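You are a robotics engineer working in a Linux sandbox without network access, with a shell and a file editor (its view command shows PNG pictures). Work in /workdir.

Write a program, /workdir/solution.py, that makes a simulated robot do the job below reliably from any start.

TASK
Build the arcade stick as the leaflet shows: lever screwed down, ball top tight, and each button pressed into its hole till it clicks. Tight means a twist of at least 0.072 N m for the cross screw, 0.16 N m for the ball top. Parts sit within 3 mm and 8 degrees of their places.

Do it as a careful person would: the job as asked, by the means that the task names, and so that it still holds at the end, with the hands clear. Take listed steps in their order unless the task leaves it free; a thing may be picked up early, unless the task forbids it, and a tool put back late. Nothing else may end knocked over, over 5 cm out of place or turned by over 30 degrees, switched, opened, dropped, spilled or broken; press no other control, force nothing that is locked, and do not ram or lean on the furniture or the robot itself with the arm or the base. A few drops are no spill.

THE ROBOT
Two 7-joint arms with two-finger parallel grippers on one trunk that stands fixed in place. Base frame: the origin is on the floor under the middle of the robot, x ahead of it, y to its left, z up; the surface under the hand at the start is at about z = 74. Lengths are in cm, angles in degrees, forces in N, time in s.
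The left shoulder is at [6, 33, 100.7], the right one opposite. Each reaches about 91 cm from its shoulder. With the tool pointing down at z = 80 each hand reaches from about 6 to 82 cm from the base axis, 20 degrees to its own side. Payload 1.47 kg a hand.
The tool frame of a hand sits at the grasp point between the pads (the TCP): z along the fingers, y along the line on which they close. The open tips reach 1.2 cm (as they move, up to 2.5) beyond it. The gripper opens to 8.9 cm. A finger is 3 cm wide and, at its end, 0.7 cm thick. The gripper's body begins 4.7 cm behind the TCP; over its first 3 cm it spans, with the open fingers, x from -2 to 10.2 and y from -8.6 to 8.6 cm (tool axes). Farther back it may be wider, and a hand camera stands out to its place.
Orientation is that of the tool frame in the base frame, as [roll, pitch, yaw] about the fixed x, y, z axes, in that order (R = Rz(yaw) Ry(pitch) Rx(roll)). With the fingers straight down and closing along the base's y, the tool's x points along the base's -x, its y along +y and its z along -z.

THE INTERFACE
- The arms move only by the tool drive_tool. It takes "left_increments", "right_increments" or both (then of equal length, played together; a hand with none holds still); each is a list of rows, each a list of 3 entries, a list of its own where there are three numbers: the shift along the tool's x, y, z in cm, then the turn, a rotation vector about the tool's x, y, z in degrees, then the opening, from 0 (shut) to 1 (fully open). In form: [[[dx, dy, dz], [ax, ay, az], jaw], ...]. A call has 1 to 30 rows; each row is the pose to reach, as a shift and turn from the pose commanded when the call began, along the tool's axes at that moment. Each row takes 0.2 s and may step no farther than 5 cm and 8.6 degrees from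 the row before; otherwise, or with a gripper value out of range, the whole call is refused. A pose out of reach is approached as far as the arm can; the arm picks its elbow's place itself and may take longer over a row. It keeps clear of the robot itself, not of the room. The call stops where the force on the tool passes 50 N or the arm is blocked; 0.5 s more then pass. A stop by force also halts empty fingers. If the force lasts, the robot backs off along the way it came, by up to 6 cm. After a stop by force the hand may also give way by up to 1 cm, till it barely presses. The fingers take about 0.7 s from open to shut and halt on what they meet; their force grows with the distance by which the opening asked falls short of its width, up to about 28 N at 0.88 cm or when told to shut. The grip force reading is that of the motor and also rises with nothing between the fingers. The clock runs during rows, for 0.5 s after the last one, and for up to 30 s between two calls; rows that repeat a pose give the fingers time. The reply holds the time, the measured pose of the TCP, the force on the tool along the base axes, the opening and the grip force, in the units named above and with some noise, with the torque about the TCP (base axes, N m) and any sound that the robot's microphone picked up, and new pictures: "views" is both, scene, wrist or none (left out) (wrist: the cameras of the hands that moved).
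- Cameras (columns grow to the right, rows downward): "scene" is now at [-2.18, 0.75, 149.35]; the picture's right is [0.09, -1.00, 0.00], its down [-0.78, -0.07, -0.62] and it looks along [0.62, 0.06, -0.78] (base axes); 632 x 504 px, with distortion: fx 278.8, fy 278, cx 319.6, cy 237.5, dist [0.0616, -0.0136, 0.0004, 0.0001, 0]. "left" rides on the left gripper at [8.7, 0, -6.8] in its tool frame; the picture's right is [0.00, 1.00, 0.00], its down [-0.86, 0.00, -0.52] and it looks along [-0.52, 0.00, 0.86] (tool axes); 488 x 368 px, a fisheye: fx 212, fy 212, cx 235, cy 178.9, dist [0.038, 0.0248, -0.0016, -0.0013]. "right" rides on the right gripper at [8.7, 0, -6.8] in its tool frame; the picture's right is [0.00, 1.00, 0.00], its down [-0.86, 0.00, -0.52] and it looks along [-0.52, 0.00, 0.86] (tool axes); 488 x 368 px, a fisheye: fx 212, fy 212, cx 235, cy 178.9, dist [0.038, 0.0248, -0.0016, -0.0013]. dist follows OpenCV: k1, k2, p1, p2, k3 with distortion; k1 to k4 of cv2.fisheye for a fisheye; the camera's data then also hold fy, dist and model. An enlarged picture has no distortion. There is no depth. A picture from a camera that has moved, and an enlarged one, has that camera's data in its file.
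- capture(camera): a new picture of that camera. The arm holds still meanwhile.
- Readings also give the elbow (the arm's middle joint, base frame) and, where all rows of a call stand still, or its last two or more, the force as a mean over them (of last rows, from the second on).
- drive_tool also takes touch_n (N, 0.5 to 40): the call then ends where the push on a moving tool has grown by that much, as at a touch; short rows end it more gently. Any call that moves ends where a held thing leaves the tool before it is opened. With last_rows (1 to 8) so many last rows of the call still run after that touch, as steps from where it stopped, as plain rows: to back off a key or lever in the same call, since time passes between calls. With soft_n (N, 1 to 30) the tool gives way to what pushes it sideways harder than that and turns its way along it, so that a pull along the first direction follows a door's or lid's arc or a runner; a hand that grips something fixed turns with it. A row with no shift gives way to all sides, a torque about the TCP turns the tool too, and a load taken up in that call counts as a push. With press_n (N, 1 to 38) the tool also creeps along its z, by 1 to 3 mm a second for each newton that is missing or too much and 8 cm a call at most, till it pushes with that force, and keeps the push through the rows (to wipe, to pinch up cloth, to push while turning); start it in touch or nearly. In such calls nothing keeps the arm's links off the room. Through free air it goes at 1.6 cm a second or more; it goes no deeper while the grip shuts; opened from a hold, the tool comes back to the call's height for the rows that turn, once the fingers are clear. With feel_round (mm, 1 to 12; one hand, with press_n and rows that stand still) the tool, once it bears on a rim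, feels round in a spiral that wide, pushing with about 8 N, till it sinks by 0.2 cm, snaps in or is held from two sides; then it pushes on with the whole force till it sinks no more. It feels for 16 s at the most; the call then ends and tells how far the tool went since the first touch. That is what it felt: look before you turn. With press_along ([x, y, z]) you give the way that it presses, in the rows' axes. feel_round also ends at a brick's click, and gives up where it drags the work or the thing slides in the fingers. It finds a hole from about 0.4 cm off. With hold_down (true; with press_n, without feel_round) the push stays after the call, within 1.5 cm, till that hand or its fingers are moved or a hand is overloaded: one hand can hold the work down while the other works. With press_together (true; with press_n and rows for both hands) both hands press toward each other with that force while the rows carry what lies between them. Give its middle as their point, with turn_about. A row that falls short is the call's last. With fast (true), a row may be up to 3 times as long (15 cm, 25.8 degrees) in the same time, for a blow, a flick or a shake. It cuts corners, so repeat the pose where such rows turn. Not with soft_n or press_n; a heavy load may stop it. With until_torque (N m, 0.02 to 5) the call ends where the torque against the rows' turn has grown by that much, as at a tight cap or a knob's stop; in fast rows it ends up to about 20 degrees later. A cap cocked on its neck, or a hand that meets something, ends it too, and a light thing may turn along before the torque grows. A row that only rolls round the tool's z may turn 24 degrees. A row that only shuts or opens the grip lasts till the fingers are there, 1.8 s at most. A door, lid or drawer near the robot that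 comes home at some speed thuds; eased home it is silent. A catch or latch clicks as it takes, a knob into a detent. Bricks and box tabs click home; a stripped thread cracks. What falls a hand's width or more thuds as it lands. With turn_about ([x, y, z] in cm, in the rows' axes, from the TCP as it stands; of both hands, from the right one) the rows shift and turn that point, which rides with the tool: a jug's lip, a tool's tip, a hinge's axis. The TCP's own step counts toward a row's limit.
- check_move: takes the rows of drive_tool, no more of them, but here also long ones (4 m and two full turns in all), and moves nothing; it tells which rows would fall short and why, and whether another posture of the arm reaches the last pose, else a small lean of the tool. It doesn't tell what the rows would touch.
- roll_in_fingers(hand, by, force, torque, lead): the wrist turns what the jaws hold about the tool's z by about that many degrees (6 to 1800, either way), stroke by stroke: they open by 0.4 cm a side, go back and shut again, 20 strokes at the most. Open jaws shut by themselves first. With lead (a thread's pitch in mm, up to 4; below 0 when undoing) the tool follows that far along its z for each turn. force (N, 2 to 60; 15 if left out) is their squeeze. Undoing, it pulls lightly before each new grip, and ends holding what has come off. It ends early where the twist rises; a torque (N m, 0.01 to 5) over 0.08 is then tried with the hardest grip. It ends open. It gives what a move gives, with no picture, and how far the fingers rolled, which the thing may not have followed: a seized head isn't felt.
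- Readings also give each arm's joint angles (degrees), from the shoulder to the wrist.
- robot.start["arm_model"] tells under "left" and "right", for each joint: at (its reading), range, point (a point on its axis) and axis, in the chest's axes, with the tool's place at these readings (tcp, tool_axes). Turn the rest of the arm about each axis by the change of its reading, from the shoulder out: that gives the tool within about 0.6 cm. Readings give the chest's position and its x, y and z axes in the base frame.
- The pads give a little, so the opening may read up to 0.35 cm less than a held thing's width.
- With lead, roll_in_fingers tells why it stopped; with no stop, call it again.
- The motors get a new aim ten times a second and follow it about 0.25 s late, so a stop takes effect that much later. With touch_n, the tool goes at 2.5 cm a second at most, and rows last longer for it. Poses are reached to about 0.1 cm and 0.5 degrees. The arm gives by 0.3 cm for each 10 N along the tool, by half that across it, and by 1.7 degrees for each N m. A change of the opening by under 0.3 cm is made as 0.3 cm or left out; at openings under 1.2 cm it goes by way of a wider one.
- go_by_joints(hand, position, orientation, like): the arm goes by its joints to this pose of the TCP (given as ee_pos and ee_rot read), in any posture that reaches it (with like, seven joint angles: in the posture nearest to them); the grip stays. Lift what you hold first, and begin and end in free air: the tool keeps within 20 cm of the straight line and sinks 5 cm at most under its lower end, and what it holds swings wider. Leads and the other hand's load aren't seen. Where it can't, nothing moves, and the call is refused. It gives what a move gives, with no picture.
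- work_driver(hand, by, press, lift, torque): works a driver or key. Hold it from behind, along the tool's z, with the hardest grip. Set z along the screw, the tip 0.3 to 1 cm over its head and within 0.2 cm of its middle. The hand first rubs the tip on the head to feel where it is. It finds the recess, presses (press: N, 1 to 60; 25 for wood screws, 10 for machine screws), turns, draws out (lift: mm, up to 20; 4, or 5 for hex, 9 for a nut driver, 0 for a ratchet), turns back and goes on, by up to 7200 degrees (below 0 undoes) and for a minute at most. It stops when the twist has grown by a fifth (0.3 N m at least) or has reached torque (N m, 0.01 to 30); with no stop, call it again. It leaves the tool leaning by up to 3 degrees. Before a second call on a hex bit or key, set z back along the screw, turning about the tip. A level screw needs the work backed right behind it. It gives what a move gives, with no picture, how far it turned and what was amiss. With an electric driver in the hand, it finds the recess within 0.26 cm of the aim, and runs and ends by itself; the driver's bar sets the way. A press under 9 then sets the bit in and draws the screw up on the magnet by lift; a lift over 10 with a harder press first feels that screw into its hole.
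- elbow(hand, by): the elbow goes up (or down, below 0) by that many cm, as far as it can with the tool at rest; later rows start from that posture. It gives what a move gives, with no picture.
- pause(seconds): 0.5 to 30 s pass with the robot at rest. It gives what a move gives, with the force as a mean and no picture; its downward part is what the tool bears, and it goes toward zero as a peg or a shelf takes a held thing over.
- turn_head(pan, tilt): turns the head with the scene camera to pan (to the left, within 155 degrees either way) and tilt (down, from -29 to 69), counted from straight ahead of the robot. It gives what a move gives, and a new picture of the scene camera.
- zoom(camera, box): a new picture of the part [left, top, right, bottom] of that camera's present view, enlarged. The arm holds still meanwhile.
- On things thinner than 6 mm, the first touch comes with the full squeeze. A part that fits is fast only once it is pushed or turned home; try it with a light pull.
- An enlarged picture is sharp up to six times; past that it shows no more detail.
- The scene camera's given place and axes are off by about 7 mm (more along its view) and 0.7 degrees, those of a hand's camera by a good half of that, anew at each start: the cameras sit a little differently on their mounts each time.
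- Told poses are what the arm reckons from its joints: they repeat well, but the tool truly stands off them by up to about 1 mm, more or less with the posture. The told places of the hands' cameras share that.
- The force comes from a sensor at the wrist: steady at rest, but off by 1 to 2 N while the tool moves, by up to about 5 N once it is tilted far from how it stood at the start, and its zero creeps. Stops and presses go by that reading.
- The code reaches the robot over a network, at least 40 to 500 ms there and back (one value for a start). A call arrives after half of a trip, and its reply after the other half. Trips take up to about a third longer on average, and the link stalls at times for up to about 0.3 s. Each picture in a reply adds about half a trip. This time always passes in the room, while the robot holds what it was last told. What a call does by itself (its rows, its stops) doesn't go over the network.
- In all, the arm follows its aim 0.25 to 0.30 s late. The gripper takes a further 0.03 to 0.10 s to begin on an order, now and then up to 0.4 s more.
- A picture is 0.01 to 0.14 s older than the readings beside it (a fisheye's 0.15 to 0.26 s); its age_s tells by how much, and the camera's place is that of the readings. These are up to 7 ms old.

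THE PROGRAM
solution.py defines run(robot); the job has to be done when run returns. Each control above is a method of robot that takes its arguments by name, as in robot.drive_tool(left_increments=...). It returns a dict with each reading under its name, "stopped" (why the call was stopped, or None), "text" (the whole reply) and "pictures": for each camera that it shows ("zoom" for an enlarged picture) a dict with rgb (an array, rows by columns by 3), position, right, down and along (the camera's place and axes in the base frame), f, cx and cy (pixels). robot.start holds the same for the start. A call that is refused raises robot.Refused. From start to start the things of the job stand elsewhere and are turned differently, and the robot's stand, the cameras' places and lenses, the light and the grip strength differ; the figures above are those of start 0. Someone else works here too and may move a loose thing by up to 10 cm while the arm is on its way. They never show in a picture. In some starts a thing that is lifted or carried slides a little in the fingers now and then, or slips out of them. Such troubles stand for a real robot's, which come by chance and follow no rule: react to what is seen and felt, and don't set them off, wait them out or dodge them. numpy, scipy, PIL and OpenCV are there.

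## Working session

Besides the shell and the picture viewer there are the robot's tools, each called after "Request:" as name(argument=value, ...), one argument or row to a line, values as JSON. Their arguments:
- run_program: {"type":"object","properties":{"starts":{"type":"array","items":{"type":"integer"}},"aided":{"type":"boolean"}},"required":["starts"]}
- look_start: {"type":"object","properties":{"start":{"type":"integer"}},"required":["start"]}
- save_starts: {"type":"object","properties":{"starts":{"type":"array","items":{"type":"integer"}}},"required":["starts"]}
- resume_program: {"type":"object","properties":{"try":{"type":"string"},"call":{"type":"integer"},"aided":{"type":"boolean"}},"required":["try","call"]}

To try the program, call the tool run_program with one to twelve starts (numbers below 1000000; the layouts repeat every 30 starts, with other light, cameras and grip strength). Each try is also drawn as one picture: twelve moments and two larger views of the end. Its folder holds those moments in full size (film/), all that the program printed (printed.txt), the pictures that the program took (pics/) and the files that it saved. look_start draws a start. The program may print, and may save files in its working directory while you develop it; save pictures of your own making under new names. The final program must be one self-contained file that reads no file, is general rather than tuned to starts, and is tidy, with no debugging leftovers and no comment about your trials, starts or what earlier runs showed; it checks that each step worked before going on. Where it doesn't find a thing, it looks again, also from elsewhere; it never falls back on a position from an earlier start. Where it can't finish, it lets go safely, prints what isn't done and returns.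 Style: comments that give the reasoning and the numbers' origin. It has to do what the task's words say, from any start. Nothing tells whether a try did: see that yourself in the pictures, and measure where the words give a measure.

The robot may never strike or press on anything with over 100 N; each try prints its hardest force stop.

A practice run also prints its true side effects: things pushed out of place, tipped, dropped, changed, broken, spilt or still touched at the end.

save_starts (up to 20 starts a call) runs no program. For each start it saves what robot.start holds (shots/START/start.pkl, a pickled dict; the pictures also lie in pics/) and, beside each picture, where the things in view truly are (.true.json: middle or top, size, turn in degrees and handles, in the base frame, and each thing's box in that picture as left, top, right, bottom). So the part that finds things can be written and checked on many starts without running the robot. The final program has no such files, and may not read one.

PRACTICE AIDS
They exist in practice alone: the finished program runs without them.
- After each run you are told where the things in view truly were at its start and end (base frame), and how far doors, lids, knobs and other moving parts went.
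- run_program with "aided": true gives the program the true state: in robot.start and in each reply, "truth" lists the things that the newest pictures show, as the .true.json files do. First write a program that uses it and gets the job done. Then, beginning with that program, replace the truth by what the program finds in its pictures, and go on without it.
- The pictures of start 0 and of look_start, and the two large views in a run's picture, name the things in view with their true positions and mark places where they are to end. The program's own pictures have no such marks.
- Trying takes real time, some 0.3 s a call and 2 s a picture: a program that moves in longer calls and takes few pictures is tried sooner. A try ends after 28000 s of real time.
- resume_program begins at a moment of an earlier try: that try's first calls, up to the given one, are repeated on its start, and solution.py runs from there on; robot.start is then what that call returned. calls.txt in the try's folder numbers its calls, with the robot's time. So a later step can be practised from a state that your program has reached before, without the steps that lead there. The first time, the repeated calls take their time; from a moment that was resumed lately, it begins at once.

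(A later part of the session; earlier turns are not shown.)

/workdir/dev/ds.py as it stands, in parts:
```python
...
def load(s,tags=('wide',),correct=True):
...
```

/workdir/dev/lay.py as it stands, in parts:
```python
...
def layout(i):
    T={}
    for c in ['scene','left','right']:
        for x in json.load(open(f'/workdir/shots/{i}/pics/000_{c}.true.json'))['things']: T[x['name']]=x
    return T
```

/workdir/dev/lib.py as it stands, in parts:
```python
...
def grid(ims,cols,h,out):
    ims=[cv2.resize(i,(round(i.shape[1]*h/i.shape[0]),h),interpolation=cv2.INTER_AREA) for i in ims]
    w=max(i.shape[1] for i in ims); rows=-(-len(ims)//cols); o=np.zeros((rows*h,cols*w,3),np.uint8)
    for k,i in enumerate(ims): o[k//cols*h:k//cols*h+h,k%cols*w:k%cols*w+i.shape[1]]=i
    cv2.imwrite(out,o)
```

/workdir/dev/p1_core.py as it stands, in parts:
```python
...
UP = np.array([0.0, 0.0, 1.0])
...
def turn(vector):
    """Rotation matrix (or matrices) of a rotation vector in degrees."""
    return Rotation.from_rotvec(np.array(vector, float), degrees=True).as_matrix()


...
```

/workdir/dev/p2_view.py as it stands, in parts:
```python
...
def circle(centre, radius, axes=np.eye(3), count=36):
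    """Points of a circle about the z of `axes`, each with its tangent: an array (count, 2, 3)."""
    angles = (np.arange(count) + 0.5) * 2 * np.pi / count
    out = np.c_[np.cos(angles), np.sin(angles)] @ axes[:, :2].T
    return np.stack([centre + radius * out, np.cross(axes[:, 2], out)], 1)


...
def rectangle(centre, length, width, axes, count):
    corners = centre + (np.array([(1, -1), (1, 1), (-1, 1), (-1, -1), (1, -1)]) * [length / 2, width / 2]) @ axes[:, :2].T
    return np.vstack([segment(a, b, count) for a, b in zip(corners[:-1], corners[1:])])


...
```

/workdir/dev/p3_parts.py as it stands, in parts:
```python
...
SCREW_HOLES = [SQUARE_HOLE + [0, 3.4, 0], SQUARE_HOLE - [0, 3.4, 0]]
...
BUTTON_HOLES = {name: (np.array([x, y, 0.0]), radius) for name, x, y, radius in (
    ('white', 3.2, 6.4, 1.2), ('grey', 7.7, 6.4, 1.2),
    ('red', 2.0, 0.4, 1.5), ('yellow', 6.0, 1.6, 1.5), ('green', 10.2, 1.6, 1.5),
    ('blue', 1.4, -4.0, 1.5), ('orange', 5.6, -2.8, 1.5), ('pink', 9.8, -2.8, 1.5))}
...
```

```bash
cd /workdir/dev; cat p3_parts.py p4_find.py
```

```text
# ---------------------------------------------------------------- the parts
# All sizes were measured by fitting these outlines to close pictures from several sides.

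# The case's frame lies in the middle of its top, with x from the lever's end to the buttons' end.
CASE_TOP = TABLE + 5.2
CASE_LENGTH, CASE_WIDTH = 29.0, 18.0
SQUARE_HOLE, SQUARE_SIDE = np.array([-8.0, 0, 0]), 3.48
SCREW_HOLES = [SQUARE_HOLE + [0, 3.4, 0], SQUARE_HOLE - [0, 3.4, 0]]
# The buttons in the leaflet's order (steps 6 to 8), each with its hole's place and radius.
BUTTON_HOLES = {name: (np.array([x, y, 0.0]), radius) for name, x, y, radius in (
    ('white', 3.2, 6.4, 1.2), ('grey', 7.7, 6.4, 1.2),
    ('red', 2.0, 0.4, 1.5), ('yellow', 6.0, 1.6, 1.5), ('green', 10.2, 1.6, 1.5),
    ('blue', 1.4, -4.0, 1.5), ('orange', 5.6, -2.8, 1.5), ('pink', 9.8, -2.8, 1.5))}


def case_solid(filled=()):
    """The case's top: the cream disc, and the dark holes that aren't `filled` yet."""
    disc = circle(np.array([-7.7, -0.05, 0]), 5.6, count=48)
    holes = [circle(place, radius, count=20) for name, (place, radius) in BUTTON_HOLES.items() if name not in filled]
    if 'lever' not in filled:
        holes += [rectangle(SQUARE_HOLE, SQUARE_SIDE, SQUARE_SIDE, np.eye(3), 8)]
        holes += [circle(place, 0.25, count=10) for place in SCREW_HOLES]
    lines = np.vstack([disc] + holes)
    return Solid(lines=lines, rising=np.where(np.arange(len(lines)) < len(disc), -1, 1))


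# The lever's frame lies under its foot, with y along the plate.
PLATE_TOP, PLATE_WIDTH, PLATE_LENGTH = 3.25, 4.4, 8.8
LEVER_HEIGHT = 7.4
PLATE_OUTLINE = np.vstack([rectangle(PLATE_TOP * UP, PLATE_WIDTH, PLATE_LENGTH, np.eye(3), 14)]
                          + [circle(np.array([0, y, PLATE_TOP]), 0.3, count=12) for y in (-3.4, 3.4)])
LEVER = Solid([(PLATE_TOP, 3.45, 0.9), (3.45, 6.35, 0.45), (6.35, LEVER_HEIGHT, 0.3)], [(3.45, 0.9), (6.35, 0.45)],
              [((-2.2, -4.4, 3.0), (2.2, 4.4, PLATE_TOP))], PLATE_OUTLINE)

# A screw's frame lies under its head, with z from the tip to the head. Lying, it rests on the head's
# rim and on its tip, 80 degrees from upright.
SCREW_LENGTH, HEAD_RADIUS, HEAD_HEIGHT = 1.4, 0.455, 0.3
SCREW = Solid([(-1.3, 0, 0.23), (0, HEAD_HEIGHT, HEAD_RADIUS)],
              [(-1.3, 0.235), (0, HEAD_RADIUS), (HEAD_HEIGHT, HEAD_RADIUS), (0.42, 0.35)])


def lying_screw(place, towards_head):
    return at_height(place, TABLE + 0.45), turn(towards_head * UP) @ turn([0, 80, 0])


# What the camera sees of the fully open fingers, in the tool frame: ends, outer and inner edges.
FINGER_OUTLINE = np.vstack([
    segment(*(np.array(edge) * [1, side, 1])[::-side], 5) for side in (1, -1) for edge in (
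        ((1.5, 4.75, 1.0), (1.5, 5.2, 1.0)), ((1.5, 5.24, 0.9), (1.5, 5.24, -0.3)), ((-1.5, 4.48, -1.0), (-1.5, 4.48, 0.7)))])


def calibrate(hand, camera, origin, axes, views):
    """Finds how a hand's camera sits on its mount, from `views` and pictures of the case with the hand turned.

    The case stays put and the fingers ride along, so whatever makes them seem out of place is the
    mount's error. Returns the case's pose as this arm reckons it.
    """
    shoulder, solid, close = hand.arm.shoulder, case_solid(), []
    outward, distance = bearing(origin - shoulder), level_gap(origin, shoulder)
    for facing, height, lean in ((-140, 16, 0), (-70, 16, 0), (0, 16, 0), (0, 11, 25), (70, 16, 0), (140, 16, 0)):
        # Beyond 60 cm the hand stays nearer and tips outward, so that it can turn and still see the case.
        back = max(distance - 60, 0)
        position = origin + height * UP - back * heading(outward) - 0.2 * lean * heading(outward)
        tool = turn(-1.8 * back * heading(outward + 90)) @ tool_axes(outward + facing, lean)
        if hand.travel(position, tool):
            close.append(camera.look(origin, 14))
    if len(close) < 3:
        raise Failed(f'the {hand.name} hand cannot look at the case from enough sides')
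    found = [search(view, solid, [(origin, turn(a * UP) @ axes) for a in range(-6, 7, 2)], 3, 0.15)[0] for view in close]
    origin = np.median([place for _, place, _ in found], 0)
    yaw = bearing(np.mean([turned[:, 0] for _, _, turned in found], 0))
    views = close + views

    def shape(values, view, details=False):
        view.correct(values[:6])
        place = at_height(values[6:8], CASE_TOP) + values[9:].reshape(-1, 3)[views.index(view)]
        outline, seen, rising = solid.outline(place, turn(values[8] * UP), view, True)
        fingers = FINGER_OUTLINE @ view.tool[1].T + [view.tool[0], np.zeros(3)]
        outline, always = np.vstack([outline, fingers]), np.ones(len(fingers), bool)
        return (outline, np.r_[seen, always], np.r_[rising, always]) if details else outline

    # The mount is off by about 0.4 degrees and 0.4 cm, and each posture by 0.4 mm, by the robot's description.
    values, share = fit(views, shape, np.r_[np.zeros(6), origin[:2], yaw, np.zeros(3 * len(views))],
                        [0.5] * 3 + [0.4] * 3 + [1, 1, 2] + [0.04] * 3 * len(views), (1.0, 0.7, 0.4, 0.3, 0.2, 0.1))
    if share < 0.5:
        raise Failed(f'the {hand.name} camera could not be matched to the case')
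    camera.error = values[:6]
    for view in views:
        view.correct(camera.error)
    return at_height(values[6:8], CASE_TOP), turn(values[8] * UP)


# The driver's frame lies at its tip, which stands 0.6 above the table in the block.
DRIVER_TIP, DRIVER_LENGTH, DRIVER_SIDE = TABLE + 0.6, 22.0, 4.2
DRIVER_TOP = Solid(lines=np.vstack(
    [rectangle(21.65 * UP, 4.12, 4.12, np.eye(3), 10)]
    + [segment(turn(a * UP) @ [0.12, y, 22.05], turn(a * UP) @ [0.6, y, 22.05], 4)       # its white cross
       for a in (0, 90, 180, 270) for y in (-0.12, 0.12)]))


# The washer's frame lies in the middle of its upper face; on its peg that is 3 above the table.
WASHER_RADIUS, WASHER_TOP = 1.9, TABLE + 3.0
WASHER = Solid(lines=circle(np.zeros(3), WASHER_RADIUS, count=48), rising=1)


BALL_RADIUS = 1.74


class Ball:
    """The ball top's outline: that of a sphere about its frame's origin."""

    @staticmethod
    def outline(origin, axes, view, details=False):
        distance = np.linalg.norm(view.eye - origin)
        toward = (view.eye - origin) / distance
        across = unit(np.cross(view.axes[:, 1], toward))
        outline = circle(origin + toward * BALL_RADIUS ** 2 / distance,
                         BALL_RADIUS * math.sqrt(1 - (BALL_RADIUS / distance) ** 2),
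                         np.array([across, np.cross(toward, across), toward]).T, 48)
        return (outline, ~behind_hand(view, outline[:, 0]), 0) if details else outline


# A button's frame lies under its foot. Its flange is 0.19 wider than its body, its cap 0.22 narrower.
FLANGE_BOTTOM, FLANGE_TOP, BUTTON_HEIGHT = 2.45, 2.8, 3.14


def button_solid(radius):
    flange, cap = radius + 0.185, radius - 0.21
    return Solid([(0.25, FLANGE_BOTTOM, radius), (FLANGE_BOTTOM, FLANGE_TOP, flange), (FLANGE_TOP, BUTTON_HEIGHT, cap)],
                 [(0.25, radius), (FLANGE_BOTTOM, flange), (FLANGE_TOP, flange), (BUTTON_HEIGHT, cap)])


# ---------------------------------------------------------------- finding things on the table

class Kind:
    """How one kind of thing looks from above, and what room it takes.

    Standing on the table, its frame lies at height `z`. `flat` is its clearest outline, which lies
    in one level plane; `probe` are points in that plane that have its `colour`. It looks the same
    again when turned by `period` degrees (0 for a round thing). `blocks` are the arguments of its
    Blocks, with the tops counted from its frame.
    """

    def __init__(self, solid, z, flat, probe, colour, period, blocks):
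        self.solid, self.z, self.flat, self.probe = solid, z, flat, probe[:, 0]
        self.colour, self.period, self.shapes = np.array(colour), period, blocks
        self.size = np.linalg.norm(flat[:, 0, :2], axis=1).max()

    def blocks(self, origin, axes):
        return [Block(origin + axes @ [x, y, 0], origin[2] + top, length, width, bearing(axes[:, 0]), radius)
                for x, y, top, length, width, radius in self.shapes]


def ring(z, radius, count=24):
    return circle(z * UP, radius, count=count)


def button_kind(name, colour):
    radius = BUTTON_HOLES[name][1] - 0.04
    flat = np.vstack([ring(3.0, radius + 0.185), ring(3.0, radius - 0.21)])
    return Kind(button_solid(radius), TABLE, flat, ring(3.0, 0.6, 8), colour, 0,
                [(0, 0, BUTTON_HEIGHT, 0, 0, radius + 0.19)])


def wooden_kind(length, width, top, colour, extras):
    flat = rectangle(top * UP, length, width, np.eye(3), 16)
    probe = rectangle(top * UP, length - 1.5, width - 1.2, np.eye(3), 4)
    return Kind(Solid(lines=flat), TABLE, flat, probe, colour, 180, [(0, 0, top, length, width, 0)] + extras)


# Colours are logarithms of ratios to the table's: brightness, red over green, blue over green.
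BUTTON_COLOURS = dict(white=(0.45, 0.02, -0.02), grey=(-0.1, 0, 0), red=(-0.45, 1.05, 0.02),
                      yellow=(0, 0.16, -1.1), green=(-0.3, -0.6, -0.5), blue=(-0.25, -0.4, 0.5),
                      orange=(-0.15, 0.55, -0.72), pink=(0.24, 0.42, 0.17))
BLOCK_HEIGHT, RACK_HEIGHT, WASHER_PEG = 7.0, 1.6, np.array([-1.4, 0, 0])
# In the order of search: large things first, and the red button before the ball, whose plain circle fits both.
KINDS = {
    'case': Kind(case_solid(), CASE_TOP, case_solid().lines[::2], circle(SQUARE_HOLE, 4.5, count=8), (0.38, 0.04, -0.2),
                 360, [(0, 0, 0, CASE_LENGTH, CASE_WIDTH, 0)]),
    'rack': wooden_kind(16, 5, RACK_HEIGHT, (-0.05, 0.15, -0.22), [(x, 0, 3.3, 0, 0, 0.5) for x in (-6, WASHER_PEG[0])]),
    'block': wooden_kind(10.5, 7, BLOCK_HEIGHT, (-0.16, 0.18, -0.35), []),
    'washer': Kind(WASHER, WASHER_TOP, ring(0, WASHER_RADIUS), ring(0, 1.2, 8), (-0.75, 0, 0), 0,
                   [(0, 0, 0, 0, 0, WASHER_RADIUS)]),
    'lever': Kind(LEVER, TABLE, np.vstack([PLATE_OUTLINE, ring(PLATE_TOP, 0.9, 16)]), ring(PLATE_TOP, 0.7, 8),
                  (-0.65, 0, 0), 180, [(0, 0, PLATE_TOP, PLATE_WIDTH, PLATE_LENGTH, 0), (0, 0, LEVER_HEIGHT, 0, 0, 0.5)]),
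    **{name: button_kind(name, colour) for name, colour in BUTTON_COLOURS.items()},
    'ball': Kind(Ball, TABLE + BALL_RADIUS, ring(0, BALL_RADIUS + 0.05), ring(0, 1.1, 8), (-0.62, 1.2, 0.04), 0,
                 [(0, 0, BALL_RADIUS, 0, 0, BALL_RADIUS)])}


def tints(view):
    """Each pixel's colour against the table's, which fills most of any wide view."""
    logs = np.log(view.rgb + 10)
    red, green, blue = np.moveaxis(logs - np.median(logs[::8, ::8], (0, 1)), 2, 0)
    return np.dstack([(red + green + blue) / 3, red - green, blue - green]).astype(np.float32)


def likeness(tint, colour):
    """How well tints match a colour, from 0 to 1. Gloss takes up to two fifths off a colour's strength."""
    spread = np.r_[0.18, 0.1, 0.1] + 0.25 * np.abs(colour) * [abs(min(colour[0], 0)) > 0, 1, 1]
    return np.exp(-0.5 * (((tint - colour) / spread) ** 2).sum(-1)).astype(np.float32)


def uncovered(view, blocks, margin):
    """A picture that is 1 where none of these blocks, grown by `margin`, is in the way, else 0."""
    free = np.ones(view.rgb.shape[:2], np.float32)
    for block in blocks:
        out = circle(np.zeros(3), 1.0, count=16)[:, 0, :2]
        rim = block.centre[:2] + (np.sign(out) * block.half + out * (block.radius + margin)) @ block.axes.T
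        corners = np.vstack([np.c_[rim, np.full(len(rim), z)] for z in (TABLE, block.top + margin)])
        if ((corners - view.eye) @ view.axes[:, 2]).min() > 1:
            cv2.fillConvexPoly(free, cv2.convexHull(view.project(corners).astype(np.int32)), 0)
    return free


# The part of the table that the arms can work on.
WORK_LOW, WORK_HIGH = np.array([24.0, -68.0]), np.array([98.0, 68.0])


def level_grid(view, z, grain, low, high):
    """Points of a level plane, between `low` and `high`, as far as the view may show them."""
    rows, columns = view.rgb.shape[:2]
    corners = view.on_plane([(0, 0), (columns, 0), (0, rows), (columns, rows)], z)[:, :2]
    low, high = np.maximum(low, corners.min(0)), np.minimum(high, corners.max(0))
    x, y = np.meshgrid(*(np.arange(a, b, grain) for a, b in zip(low, high)), indexing='ij')
    return np.dstack([x, y, np.full_like(x, z)])


def sweep(view, kind, others, low, high):
    """Slides and turns a kind's flat outline over a view. Returns the three best poses, as (origin, axes)."""
    grain = 0.15 if kind.size < 3 else 0.3
    points = level_grid(view, kind.z + kind.flat[0, 0, 2], grain, low - kind.size, high + kind.size)
    if min(points.shape[:2]) < 8:
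        return []
    pixels = view.project(points)
    free = view.colours(pixels, uncovered(view, others, 0)) * view.shows(pixels)
    border = math.ceil(kind.size / grain) + 1
    edges = np.pad(edge_maps(view.colours(pixels), 1.0) * free, ((0, 0), (border, border), (border, border)))
    alike = np.pad(likeness(view.colours(pixels, tints(view)), kind.colour) * free, border)
    rows, columns = free.shape

    def mean_at(images, offsets):
        starts = np.round(offsets[:, :2] / grain).astype(int) + border
        return sum(image[r:r + rows, c:c + columns] for image, (r, c) in zip(images, starts)) / len(starts)

    yaws = np.arange(0, max(kind.period, 1), 2 * math.degrees(grain / kind.size))
    best, best_yaw = np.zeros(free.shape), np.zeros(free.shape)
    for yaw in yaws:
        axes = turn(yaw * UP)
        flat = kind.flat @ axes.T
        ways = np.round(np.arctan2(-flat[:, 1, 1], flat[:, 1, 0]) * EDGE_WAYS / np.pi).astype(int) % EDGE_WAYS
        score = mean_at([edges[way] for way in ways], flat[:, 0]) * np.sqrt(mean_at([alike] * len(kind.probe), kind.probe @ axes.T))
        best_yaw[score > best] = yaw
        best = np.maximum(best, score)
    best *= ((points[..., :2] >= low) & (points[..., :2] <= high)).all(-1)
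    poses = []
    while len(poses) < 3 and best.max() > 0.08:
        peak = np.unravel_index(best.argmax(), best.shape)
        poses.append((at_height(points[peak], kind.z), turn(best_yaw[peak] * UP)))
        best[np.linalg.norm(points - points[peak], axis=2) < 2.5] = 0
    return poses


def sightings(views, kind, others, low=WORK_LOW, high=WORK_HIGH):
    """Where the views may show a thing of this kind: (score, origin, axes), best first."""
    found = []
    for view in views:
        tint = tints(view)
        for origin, axes in sweep(view, kind, others, low, high):
            turns = (-4, -2, -1, 0, 1, 2, 4) if kind.period else (0,)
            for score, origin, axes in search(view, kind.solid, [(origin, turn(a * UP) @ axes) for a in turns], 0.6, 0.1)[:1]:
                origin, axes, share = settle([view], kind.solid, origin, axes, 0.2 * LEVEL, [UP] if kind.period else [], (0.15,))
                colours = view.colours(view.project(origin + kind.probe @ axes.T)[None], tint)
                found.append((score * share * math.sqrt(likeness(colours, kind.colour).mean()), origin, axes))
    return sorted(found, key=lambda item: -item[0])


# The leaflet is an A3 sheet that leans back by 27 degrees. Its frame lies in the middle of its lower edge.
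LEAFLET_AXES = turn([63, 0, 0])
LEAFLET = Solid(lines=rectangle(14.85 * LEAFLET_AXES[:, 1], 42, 29.7, LEAFLET_AXES, 24), rising=-1)


def leaflet_blocks(origin, axes):
    """Steps that enclose the sheet and the stand behind it, 0.5 to spare."""
    steps = np.linspace(0, 29.7, 9)[:, None] * LEAFLET_AXES[:, 1]
    return [Block(origin + axes[:, 1] * (front[1] + 20) / 2, TABLE + top[2], 42, 20 - front[1], bearing(axes[:, 0]), 0.5)
            for front, top in zip(steps[:-1], steps[1:])]


def find_leaflet(overview, views):
    """The leaflet's pose: roughly from the head camera, which sees all of it, then from the hands' views."""
    poses = [(np.array([x, y, TABLE]), turn(yaw * UP))
             for x in range(72, 100, 8) for y in range(-40, 41, 8) for yaw in range(-120, -59, 3)]
    score, origin, axes = search(overview, LEAFLET, poses, 4, 0.4)[0]
    origin, axes, _ = settle([overview], LEAFLET, origin, axes, LEVEL, [2 * UP], (0.8, 0.4))
    found = [item for view in views for item in search(view, LEAFLET, [(origin, turn(a * UP) @ axes) for a in (-1, 0, 1)], 3, 0.15)]
    for _, place, turned in sorted(found, key=lambda item: -item[0])[:1]:
        origin, axes, _ = settle(views, LEAFLET, origin + (place - origin) @ axes[:, 1] * axes[:, 1], turned,
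                                 2 * LEVEL, [2 * UP], (2.5, 1.0, 0.5))
    return score, origin, axes


def specks(views, blocks, low=WORK_LOW, high=WORK_HIGH):
    """Places where something as small as a screw lies on the bare table: (strength, place), best first."""
    found, grain = [], 0.1
    for view in views:
        points = level_grid(view, TABLE + 0.35, grain, low - 3, high + 3)
        if min(points.shape[:2]) < 30:
            continue
        pixels = view.project(points)
        tint = view.colours(pixels, tints(view))
        free = view.colours(pixels, uncovered(view, blocks, 0.45)) * view.shows(pixels, 6)
        # A median over 3 cm keeps shadows and edges, and wipes out a screw.
        light = np.clip(128 + 100 * tint[..., 0], 0, 255).astype(np.uint8)
        plain = (cv2.medianBlur(light, 31).astype(np.float32) - 128) / 100
        odd = np.abs(tint[..., 0] - plain)
        strength = cv2.GaussianBlur(odd * free, (0, 0), 0.35 / grain)
        peaks = (strength == ndimage.maximum_filter(strength, 15)) & (strength > 0.03)
        round_about = np.round(circle(np.zeros(3), 1.6 / grain, count=16)[:, 0, :2]).astype(int)
        for peak in np.argwhere(peaks):
            rows, columns = np.clip(peak + round_about, 0, np.array(free.shape) - 1).T
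            bare = (odd[rows, columns] < 0.1) & (np.abs(tint[rows, columns]) < [0.5, 0.08, 0.08]).all(1)
            place = points[tuple(peak)]
            if (low <= place[:2]).all() and (place[:2] <= high).all() and not behind_hand(view, place + ring(0, 1.0, 8)[:, 0]).any():
                found.append((strength[tuple(peak)] * bare.mean() ** 2, place))
    return sorted(found, key=lambda item: -item[0])
```

```bash
cd /workdir/dev; cat t_truth.py lib.py ds.py test_find.py mk.sh r.sh; cat t6.py
```

```text
# ---- dev helpers (truth)
import pickle
np.set_printoptions(precision=2,suppress=True,linewidth=170)
TRUTH={}
def note(reply):
    t=reply.get('truth') or []
    t=t['things'] if isinstance(t,dict) else t
    sc=[x for x in t if x['name']=='cross screw']
    for x in t:
        if x['name']!='cross screw': TRUTH[x['name']]=x
    if sc: TRUTH['screws']=sc
    return reply
def tpos(n): return np.array(TRUTH[n]['centre'],float)
def truth_room(room):
    for n,x in TRUTH.items():
        if n=='screws' or 'size' not in x: continue
        room[n]=[Block(x['centre'],x['foot_top_z'][1],x['size'][0],x['size'][1],x['yaw'])]
    if 'joystick lever' in TRUTH:
        x=TRUTH['joystick lever']; room['joystick lever']=[Block(x['centre'],x['foot_top_z'][1]-4.2,4.4,8.8,x['yaw']),Block(x['centre'],x['foot_top_z'][1],radius=0.6)]
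def proj(pic,P):
    d=np.array(P,float)-pic['position']; x,y,z=d@pic['right'],d@pic['down'],d@pic['along']
    if pic.get('model')=='fisheye':
        r=math.hypot(x,y); th=math.atan2(r,z); k=pic['dist']
        td=th*(1+k[0]*th**2+k[1]*th**4+k[2]*th**6+k[3]*th**8)
        return np.array([pic['cx']+pic['f']*td*x/r,pic['cy']+pic['fy']*td*y/r])
    return np.array([pic['cx']+pic['f']*x/z,pic['cy']+pic['f']*y/z])
def tz(robot,cam,P,half):
    pic=robot.capture(camera=cam)['pictures'][cam]
    u=proj(pic,P); H,W=pic['rgb'].shape[:2]
    return note(robot.zoom(camera=cam,box=[float(max(0,u[0]-half)),float(max(0,u[1]-half)),float(min(W,u[0]+half)),float(min(H,u[1]+half))]))
def show(h,tag):
    extra=[l for l in h.reply['text'].split('\n') if not any(l.startswith(k) for k in('clock','left_','right_','chest','head pan','left joints','right joints'))]
    print(tag,h.position,'w',h.width,'F',h.force,'T',h.torque,' | '.join(extra)[:330])
def tr(n):
    if n=='screws': return print('  truth',[(x['centre'],x['tilt']) for x in TRUTH[n]])
    for x in (TRUTH[n] if n=='screws' else [TRUTH[n]]): print('  truth',n,x['centre'],'yaw',x.get('yaw'),'tilt',x.get('tilt'))
import base64
def wire(robot):
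    """note truth of every zoom; keep the pictures"""
    z=robot.zoom
    def zoom(**k):
        r=note(z(**k)); zoom.last=r; return r
    robot.zoom=zoom
def mark(view,solid,o,A,name):
    im=np.ascontiguousarray(view.rgb.astype(np.uint8)[:,:,::-1])
    out,seen,_=solid.outline(o,A,view,True)
    for p in view.project(out[seen,0]):
        if np.abs(p).max()<5000: cv2.circle(im,tuple(np.round(p*16).astype(int)),12,(0,255,0),-1,cv2.LINE_AA,4)
    pickle.dump((view.__dict__,o,A,dict(TRUTH)),open(f'v{getattr(mark,"n",0)+1:02d}_{name}.pkl','wb'))
    mark.n=getattr(mark,'n',0)+1
    cv2.imwrite(f'm{mark.n:02d}_{name}.png',im)
LEV=np.diag([1.,1,0])[:2]
def revive(robot,blob):
    st=pickle.loads(base64.b64decode(blob)); TRUTH.update(st['TRUTH'])
    now=robot.pause(seconds=0.5)
    robot.start={**now,**st['start'],'pictures':st['lens']}
    room=Room(); L=Hand(robot,'left',room); R=Hand(robot,'right',room); wire(robot); truth_room(room)
    for h in (L,R): h.opening=h.width
    cam=Camera(robot,'left',L); cam.mount=st['mount']; cam.error=st['err']
    return st,room,L,R,cam
def must(ok):
    if not ok: raise Failed('no way')
import pickle, sys, glob, os
_src=''.join(open('/workdir/dev/'+f).read() for f in sorted(os.listdir('/workdir/dev')) if f[0]=='p' and f[1].isdigit() and f.endswith('.py'))
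exec(compile(_src,'parts','exec'))
from mont import mont
np.set_printoptions(precision=3,suppress=True,linewidth=170)
def draw(view,outline,seen=None,im=None,col=(0,255,0)):
    im=np.ascontiguousarray(view.rgb.astype(np.uint8)[:,:,::-1]) if im is None else im
    u=view.project(outline[:,0] if outline.ndim==3 else outline)
    for k,p in enumerate(u):
        if np.abs(p).max()<5000 and (seen is None or seen[k]): cv2.circle(im,tuple(np.round(p*16).astype(int)),12,col,-1,cv2.LINE_AA,4)
    return im
def loadview(f):
    d,*rest=pickle.load(open(f,'rb')); v=View.__new__(View); v.__dict__.update(d); return (v,*rest)
def mkview(d):
    v=View.__new__(View); v.__dict__.update(d); v.rgb=v.rgb.astype(np.float32); return v
def bgr(v): return np.ascontiguousarray(np.clip(v.rgb,0,255).astype(np.uint8)[:,:,::-1])
def grid(ims,cols,h,out):
    ims=[cv2.resize(i,(round(i.shape[1]*h/i.shape[0]),h),interpolation=cv2.INTER_AREA) for i in ims]
    w=max(i.shape[1] for i in ims); rows=-(-len(ims)//cols); o=np.zeros((rows*h,cols*w,3),np.uint8)
    for k,i in enumerate(ims): o[k//cols*h:k//cols*h+h,k%cols*w:k%cols*w+i.shape[1]]=i
    cv2.imwrite(out,o)
from lib import *
STARTS=list(range(30,48))
def load(s,tags=('wide',),correct=True):
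    D,T,SC,ERR=pickle.load(open(glob.glob(f'/workdir/runs/02[34]_start{s}/data.pkl')[0],'rb'))
    out=[]
    for t,h,d in D:
        if t in tags:
            v=mkview(d); v.hand=h; v.tag=t
            v.correct(ERR[h][1] if h and correct else np.zeros(6))
            if s==31 and h and correct: v.correct(np.array({'right':[-0.32,0.19,-0.41,0.51,-0.02,-0.23],'left':[-0.09,-0.02,-0.31,0.27,0.18,0.4]}[h]))
            out.append(v)
    return out,T,SC,ERR
NAMES={'case':'arcade stick case','block':'tool block','rack':'screw holder','washer':'dust washer','lever':'joystick lever','ball':'ball top',**{n:n+' push button' for n in BUTTON_HOLES}}
def leaflet_blocks_truth(T):
    l=T.get('arcade stick leaflet',dict(centre=[98,8,87],yaw=-90)); A=turn(l['yaw']*UP); o=at_height(l['centre'],74)-9.65*A[:,1]
    return [Block(o+A[:,1]*(13.5*k/6+20)/2,74+26.5*(k+1)/6,42,20-13.5*k/6,l['yaw']) for k in range(6)]
def truth(T,n):
    if n=='block': return T['electric cross screwdriver']
    if n=='rack' and 'screw holder' not in T:
        w=T['dust washer']; return dict(centre=np.array(w['centre'])+1.4*heading(w['yaw']),yaw=w['yaw'])
    return T[NAMES[n]]
from ds import *
import time
from collections import defaultdict
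R=defaultdict(list); TT=defaultdict(float)
for s in STARTS[int(sys.argv[1]):int(sys.argv[2])]:
    V,T,SC,ERR=load(s); room=Room(); room['leaflet']=leaflet_blocks_truth(T)
    for n,k in KINDS.items():
        t0=time.time()
        f=sightings(V,k,room.blocks(skip=['rack'] if n=='washer' else [])); TT[n]+=time.time()-t0
        x=truth(T,n)
        good=[a for a in f if level_gap(a[1],x['centre'])<1.2]; bad=[a for a in f if level_gap(a[1],x['centre'])>2]
        R[n].append((good[0][0] if good else 0,bad[0][0] if bad else 0,level_gap(f[0][1],x['centre']) if f else 99,abs(wrap(bearing(f[0][2][:,0])-x['yaw'],k.period)) if f and k.period else 0))
        if f: room[n]=k.blocks(*f[0][1:])
        if n=='block' and f: room['driver']=[Block(f[0][1],96.6,4.2,4.2,bearing(f[0][2][:,0]))]
for n,r in R.items():
    r=np.array(r); print(n.ljust(7),'good',r[:,0].round(2),'bad',r[:,1].max().round(2),'err',r[:,2].max().round(2),r[:,3].max().round(1),'t',round(TT[n]/len(r),1))
#!/bin/bash
cd /workdir/dev; cat "$@" > /workdir/solution.py; python3 -m py_compile /workdir/solution.py && echo ok
#!/bin/bash
# run a snippet from stdin with lib loaded
cd /workdir/dev; (echo "from lib import *"; cat) > _snip.py; python3 _snip.py
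DATA=[]
def run(robot):
    room=Room(); L=Hand(robot,'left',room); R=Hand(robot,'right',room); note(robot.start); wire(robot)
    cams={h.name:Camera(robot,h.name,h) for h in (L,R)}; S=Camera(robot,'scene'); SC=[]; W={'left':[],'right':[]}
    room['unknown']=[Block((50,0),97,60,160),Block((100,0),101,40,160)]
    def snap(tag,h,P,rad):
        v=(cams[h.name] if h else S).look(np.array(P,float),rad)
        d=dict(v.__dict__); d['rgb']=d['rgb'].astype(np.uint8); DATA.append((tag,h and h.name,d))
        for s in TRUTH.get('screws',[]):
            if not any(level_gap(s['centre'],o['centre'])<.5 for o in SC): SC.append(s)
        return v
    must(R.rest()); must(L.rest())
    snap('scene',None,(60,0,76),58); snap('leaflet',None,(90,8,86),30)
    for h in (R,L):
        for x,y in ((42,42),(68,42),(68,14),(42,14)):
            eye=np.array([x,y*h.arm.side,114.]); T=tool_axes(bearing(eye-h.arm.shoulder),15)
            must(h.travel(eye-T@[8.7,0,-6.8],T)); n=len(SC); W[h.name].append(snap('wide',h,at_height(eye,74),20))
            for s in SC[n:]: snap('narrow',h,s['centre'],3)
        must(h.rest())
    room.pop('unknown'); truth_room(room); c=TRUTH['arcade stick case']; ERR={}
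    for h in (R,L):
        cam=cams[h.name]; look=cam.look
        def spy(p,r):
            v=look(p,r); d=dict(v.__dict__); d['rgb']=d['rgb'].astype(np.uint8); DATA.append(('cal',h.name,d)); return v
        cam.look=spy
        try: ERR[h.name]=(calibrate(h,cam,at_height(c['centre'],79.2)+[.5,-.5,0],turn((c['yaw']+2)*UP),W[h.name]),cam.error)
        except Failed as e: print(e)
        cam.look=look
        for s in SC:
            P=np.array(s['centre'])
            if (P[1]>0)==(h is L):
                for f,lean,up in ((0,25,7),(40,30,7),(-40,30,7),(0,35,12),(0,35,18)):
                    T=tool_axes(bearing(P-h.arm.shoulder)+f,lean); p=P+up*UP-T@[0,0,2]
                    if h.plan(p,T) is not None: h.travel(p,T); snap('screw',h,P,1.8); break
        must(h.rest())
    pickle.dump((DATA,TRUTH,SC,ERR),open('data.pkl','wb'))
```

```bash
cd /workdir/dev; cat t3.py t4.py t5.py; cat _snip.py; cat lay.py; ls ../runs | tail -30
```

```text
def run(robot):
    room=Room(); L=Hand(robot,'left',room); R=Hand(robot,'right',room); note(robot.start); wire(robot)
    cam=Camera(robot,'left',L); S=Camera(robot,'scene'); truth_room(room)
    R.rest(); L.rest()
    for P in ((58,22,76),(58,-22,76),(60,5,74),(60,25,74)): S.look(np.array(P,float),25 if P[2]>75 else 10)
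    truth_room(room); tr('screws')
    c=TRUTH['arcade stick case']
    C,CA=calibrate(L,cam,at_height(c['centre'],79.2),turn(c['yaw']*UP)); print('cal',cam.error,C,bearing(CA[:,0]),c['centre'],c['yaw'])
    lv=TRUTH['joystick lever']; P=at_height(lv['centre'],74); A=turn(lv['yaw']*UP)
    out=bearing(P-L.arm.shoulder)
    def grip(P,A,f): return P+(3.0-0.25+tip_reach(4.4))*UP, tool_axes(bearing(A[:,1])+f)
    f=0 if abs(wrap(bearing(A[:,1])-out))<90 else 180
    L.set_opening(5.8)
    p,T=grip(P,A,f); print(L.travel(p+6.5*UP,T))
    v=cam.look(P+4*UP,5.5); P,A,q=settle([v],LEVER,P,A,[[.3,0,0],[0,.3,0],[0,0,.03]],[3*UP],(.3,.2,.1,.06)); print('lever',P,bearing(A[:,0]),q); mark(v,LEVER,P,A,'lever')
    p,T=grip(P,A,f); L.move(p+6.5*UP,T); L.move(p,T,touch_n=6); show(L,'down'); L.set_opening(0); show(L,'grip')
    o,OA=L.to_tool(P),L.axes.T@A
    L.shift(4*UP); v=cam.look(L.to_base(o)+4*UP,5.5)
    P,A,q=settle([v],LEVER,L.to_base(o),L.axes@OA,(L.axes*[.2,.1,.1]).T,(L.axes*[1,3,1]).T,(.3,.2,.1,.06)); mark(v,LEVER,P,A,'held')
    print('in hand',L.to_tool(P)-o,turn_of(L.axes.T@A@OA.T),q); o,OA=L.to_tool(P),L.axes.T@A; tr('joystick lever')
    room.pop('joystick lever'); L.load=np.array([[*(o+OA@[0,y,z]),r] for y,z,r in ((0,1.5,2.6),(3,3,2.2),(-3,3,2.2))])
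    H=C+CA@SQUARE_HOLE; out=bearing(H-L.arm.shoulder)
    GA=min((CA,CA@turn(180*UP)),key=lambda G:abs(wrap(bearing((G@OA.T)[:,0])-out)))
    T=GA@OA.T; print(L.travel(H+2.5*UP-T@o,T)); L.move(H+1*UP-T@o,T)
    v=cam.look(H+3*UP,8); C2,CA2,q=settle([v],case_solid(),C,CA,np.diag([.2,.2,.05]),[UP],(.3,.2,.1)); print('case',C2-C,turn_of(CA2@CA.T),q); mark(v,case_solid(),C2,CA2,'case')
    print('foot err',L.to_base(o)-H, turn_of(L.axes@OA@GA.T))
    L.move(H+.3*UP-T@o,T); print('foot err',L.to_base(o)-H)
    L.move(H-3*UP-T@o,T,step=0.4,touch_n=5); show(L,'in'); print('foot',L.to_base(o)-H)
    L.set_opening(5.6); L.load=NOTHING; L.shift(7*UP); v=cam.look(H+UP,6); tr('joystick lever'); tr('arcade stick case')
    P,A,q=settle([v],LEVER,H-3*UP,GA,np.diag([.2,.2,.2]),[2*UP],(.3,.2,.1,.06)); mark(v,LEVER,P,A,'seated'); print('seated',P-H,turn_of(A@GA.T),q)
    pickle.dump(dict(start={k:v for k,v in robot.start.items() if k in('arm_model','chest position')},err=cam.error,C=C,CA=CA,TRUTH=TRUTH,lens={k:{a:(b if a!='rgb' else np.zeros(b.shape[:2]+(0,))) for a,b in p.items()} for k,p in robot.start['pictures'].items()},mount=cam.mount),open('state.pkl','wb'))
def held_screw(L,cam,hd):
    v=cam.look(L.to_base(hd+[0,0,.5]),1.5); head=L.to_base(hd)
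    poses=[(head-.15*A[:,2],A) for A in L.axes@turn([[0,180-a,0] for a in range(-20,44,3)])]
    r=search(v,SCREW,poses,.15,.025,L.axes.T[:2]); print([(round(s,2),round(math.degrees(math.atan2(*(A[:,2]@L.axes*[1,1,-1])[[0,2]])))) for s,_,A in r[:4]])
    O,A=r[0][1:]; ray=unit(head-v.eye)
    O,A,q=settle([v],SCREW,O,A,[.1*L.axes[:,1],.1*np.cross(ray,L.axes[:,1]),.03*ray],[4*L.axes[:,1],1*L.axes[:,0]],(.06,.04,.03)); mark(v,SCREW,O,A,'held')
    print('held',L.to_tool(O+.15*A[:,2]),A[:,2]@L.axes,'tilt',math.degrees(math.acos(A[2,2])),q,O-.48*A[:,2]); tr('screws')
    return L.to_tool(O),L.axes.T@A
def run(robot):
    st,room,L,R,cam=revive(robot,BLOB); C,CA=st['C'],st['CA']; L.opening=0
    hd=np.array([-1.12,0.03,2.05])
    o,OA=held_screw(L,cam,hd); phi=math.degrees(math.atan2(OA[0,2],-OA[2,2])); tip=o-1.4*OA[:,2]
    H=C+CA@SCREW_HOLES[0]+.25*UP; T=tool_axes(-10,phi)
    must(L.travel(H+3*UP-T@tip,T))
    v=cam.look(H,5.5); P,A,q=settle([v],LEVER,C+CA@SQUARE_HOLE-3*UP,CA,np.diag([.1,.1,.05]),[UP],(.15,.1,.06)); mark(v,LEVER,P,A,'lever'); print(P-C-CA@SQUARE_HOLE,turn_of(A@CA.T),q)
    L.move(H+.5*UP-T@tip,T); v=cam.look(H,1.5)
    ring=Solid(lines=circle(np.zeros(3),.3,count=24),rising=1)
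    H2,_,q=settle([v],ring,H,np.eye(3),LEV*.1,[],(.12,.08,.04)); mark(v,ring,H2,np.eye(3),'hole'); print('hole',H2-H,q)
    o,OA=held_screw(L,cam,hd); tip=o-1.4*OA[:,2]
    L.move(H2+.2*UP-T@tip,T); print('tip',L.to_base(tip)-H2)
    L.move(H2-1.0*UP-T@tip,T,step=.1,touch_n=4); show(L,'down'); print('tip',L.to_base(tip)-H2)
    held_screw(L,cam,hd)
    L.set_opening(1.8); L.shift(4*UP); v=cam.look(H,2); tr('screws'); mark(v,SCREW,H,np.eye(3),'stand')
def run(robot):
    st,room,L,R,cam=revive(robot,BLOB); C,CA=st['C'],st['CA']; o=st['o']; L.opening=0
    S=C+CA@SQUARE_HOLE
    for k in range(3):
        r=L.read(robot.roll_in_fingers(hand='left',by=1800,force=15,torque=0.25,lead=1.0)); show(L,f't={r["clock"]}'); cam.look(L.to_base(o),2.4); print(TRUTH['ball top'])
        if r['stopped']: break
    L.opening=5; L.shift(5*UP); room.pop('ball top'); room['joystick lever']=[Block(S,86.5,radius=1.8)]; room.pop('dust washer')
    for n in ('pink','orange'):
        hole,rad=BUTTON_HOLES[n]; B=button_solid(rad-.04); P=at_height(tpos(n+' push button'),74); L.set_opening(4.6)
        T=tool_axes(bearing(P-L.arm.shoulder)-(0 if n=='pink' else 0),20 if n=='pink' else 35); G=np.array([0,0,2.5-.45]); G=G+np.array([-.6,0,0]); F=2.62*UP
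        must(L.travel(P+F+4*UP-T@G,T)); v=cam.look(P+2*UP,2.8)
        P,_,q=settle([v],B,P,np.eye(3),np.diag([.3,.3,.03]),[],(.4,.2,.1,.05)); mark(v,B,P,np.eye(3),n); print(P,q)
        L.move(P+F+3*UP-T@G,T); L.move(P+F-T@G,T,touch_n=5); L.set_opening(0); show(L,'grip'); o=L.to_tool(P); OA=L.axes.T
        L.shift(3*UP); v=cam.look(L.to_base(o)+2*UP,2.8); tr(n+' push button')
        P,A,q=settle([v],B,L.to_base(o),L.axes@OA,np.diag([.1,.1,.05]),[4*L.axes[:,1]],(.2,.1,.05)); mark(v,B,P,A,n); print(L.to_tool(P)-o,turn_of(A),q); o=L.to_tool(P); OA=L.axes.T@A
        room.pop(n+' push button'); L.load=np.array([[*(o+1.5*OA[:,2]),1.9]])
        H=C+CA@hole; T=turn(-15*UP)@A.T@L.axes; must(L.travel(H+3*UP-T@o,T)); v=cam.look(H,9)
        C2,CA2,q=settle([v],case_solid(['lever']),C,CA,np.diag([.2,.2,.05]),[UP],(.3,.2,.1)); print('case',C2-C,turn_of(CA2@CA.T),q); mark(v,case_solid(['lever']),C2,CA2,'case'); H=C2+CA2@hole
        L.move(H+.4*UP-T@o,T); L.move(H-2.45*UP-T@o,T,step=.3,touch_n=5); show(L,f'in {L.to_base(o)-H}'); cam.look(H,3); tr(n+' push button')
        L.set_opening(4.2); L.load=NOTHING; L.shift(4*UP); v=cam.look(H,3); tr(n+' push button'); mark(v,B,H-2.45*UP,np.eye(3),n)
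        L.set_opening(0); T=tool_axes(bearing(T[:,0])); G=np.array([0,0,2.47]); L.move(H+3.6*UP-T@G,T); L.move(H+.3*UP-T@G,T,step=.3,touch_n=3); show(L,f'touch {L.to_base(G)-H}')
        for f in (6,12,18,24,30,36):
            L.hold(6,press_n=f); show(L,f'{f} {L.to_base(G)-H}')
            if 'click' in L.reply['text']: break
        L.shift(4*UP); L.set_opening(4); v=cam.look(H,3); print(TRUTH[n+' push button']); mark(v,B,H-2.45*UP,np.eye(3),n)
from lib import *
from ds import *
import time
rng=np.random.default_rng(0); ims=[]; out=[]
def poses(place,yaws): return [(at_height(place,TABLE+.45)+.48*heading(a),turn(a*UP)@turn([0,80,0])) for a in yaws]
for s in STARTS:
    V,T,SC,ERR=load(s,('screw',))
    for v in V:
        P=min((np.array(x['centre']) for x in SC),key=lambda p:np.linalg.norm(v.project(p)-244))
        t0=time.time(); c=P+np.r_[rng.uniform(-.3,.3,2),0]
        r=search(v,SCREW,poses(c,range(0,360,8)),.5,.04)
        sc,o,A=r[0]; y=bearing(A[:,2]); other=max(a[0] for a in r if abs(wrap(bearing(a[2][:,2])-y))>50)
        o,A,q=settle([v],SCREW,o,A,np.diag([.1,.1,.02]),[5*UP],(.08,.05,.03))
        e=search(v,SCREW,poses(c+[0,0,0]+1.3*heading(y+90),range(0,360,8)),.2,.04)[0][0]
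        out.append((sc,other,q,level_gap(o-.48*A[:,2],P),e,time.time()-t0))
        ol,seen,_=SCREW.outline(o,A,v,True); ims.append(draw(v,ol,seen)[84:404,84:404])
o=np.array(out); print(o.T.round(2)[:5]); print(o[:,5].mean())
grid(ims,9,200,'/tmp/a.png')
import json, numpy as np
def layout(i):
    T={}
    for c in ['scene','left','right']:
        for x in json.load(open(f'/workdir/shots/{i}/pics/000_{c}.true.json'))['things']: T[x['name']]=x
    return T
011_start0
012_start1
013_start1
014_start1
015_start1
016_start1
017_start1
018_start1
019_start1
020_start1
021_start1
022_start1
023_start30
023_start31
023_start32
023_start33
023_start34
023_start35
024_start36
024_start37
024_start38
024_start39
024_start40
024_start41
024_start42
024_start43
024_start44
024_start45
024_start46
024_start47
```

View /workdir/start0/pics/000_scene.png

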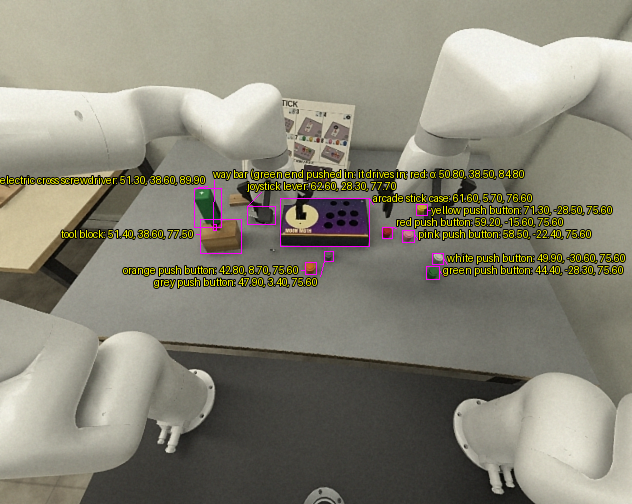

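```bash
cd /workdir/dev; ./r.sh <<'E'
from lay import layout
from ds import *
import pickle
def plot(T,SC,title):
    im=np.full((300,480,3),255,np.uint8); k=3.5
    def px(p): return (int(240-p[1]*k),int(300-(p[0]-20)*k))
    for sy in (33,-33):
        for r,c in ((64,(200,200,255)),(71,(200,255,200))): cv2.circle(im,px((6,sy)),int(r*k),c,1)
    for n,x in T.items():
        if 'size' not in x or n=='cross screw' or n=='screws': continue
        c=np.array(x['centre']); A=turn(x.get('yaw',0)*UP)
        col={'red':(0,0,255),'yellow':(0,220,220),'green':(0,160,0),'blue':(255,0,0),'orange':(0,140,255),'pink':(200,150,255),'white':(190,190,190),'grey':(100,100,100),'ball':(0,0,120)}.get(n.split()[0],(0,0,0))
        if 'button' in n or 'ball' in n or 'washer' in n: cv2.circle(im,px(c),int(x['size'][0]/2*k),col,-1 if 'washer' not in n else 1)
        else:
            pts=np.array([px(c+A@[a*x['size'][0]/2,b*x['size'][1]/2,0]) for a,b in((1,1),(1,-1),(-1,-1),(-1,1))]); cv2.polylines(im,[pts],True,col,1)
        if 'case' in n:
            for h in SCREW_HOLES+[v[0] for v in BUTTON_HOLES.values()]: cv2.circle(im,px(c+A@h),2,(0,0,0),-1)
    for s in SC: cv2.drawMarker(im,px(s['centre']),(255,0,255),cv2.MARKER_TILTED_CROSS,7,2)
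    cv2.putText(im,title,(5,20),0,.6,(0,0,0),2); cv2.rectangle(im,(0,0),(479,299),(0,0,0),1)
    return im
ims=[]
for s in range(18):
    D,T,SC,ERR=pickle.load(open(glob.glob(f'/workdir/runs/02[34]_start{s+30}/data.pkl')[0],'rb'))
    T0=layout(s); T0.update(T); ims.append(plot(T0,SC,str(s)))
grid(ims,4,300,'/tmp/a.png')
E
```

```text
(no output)
```

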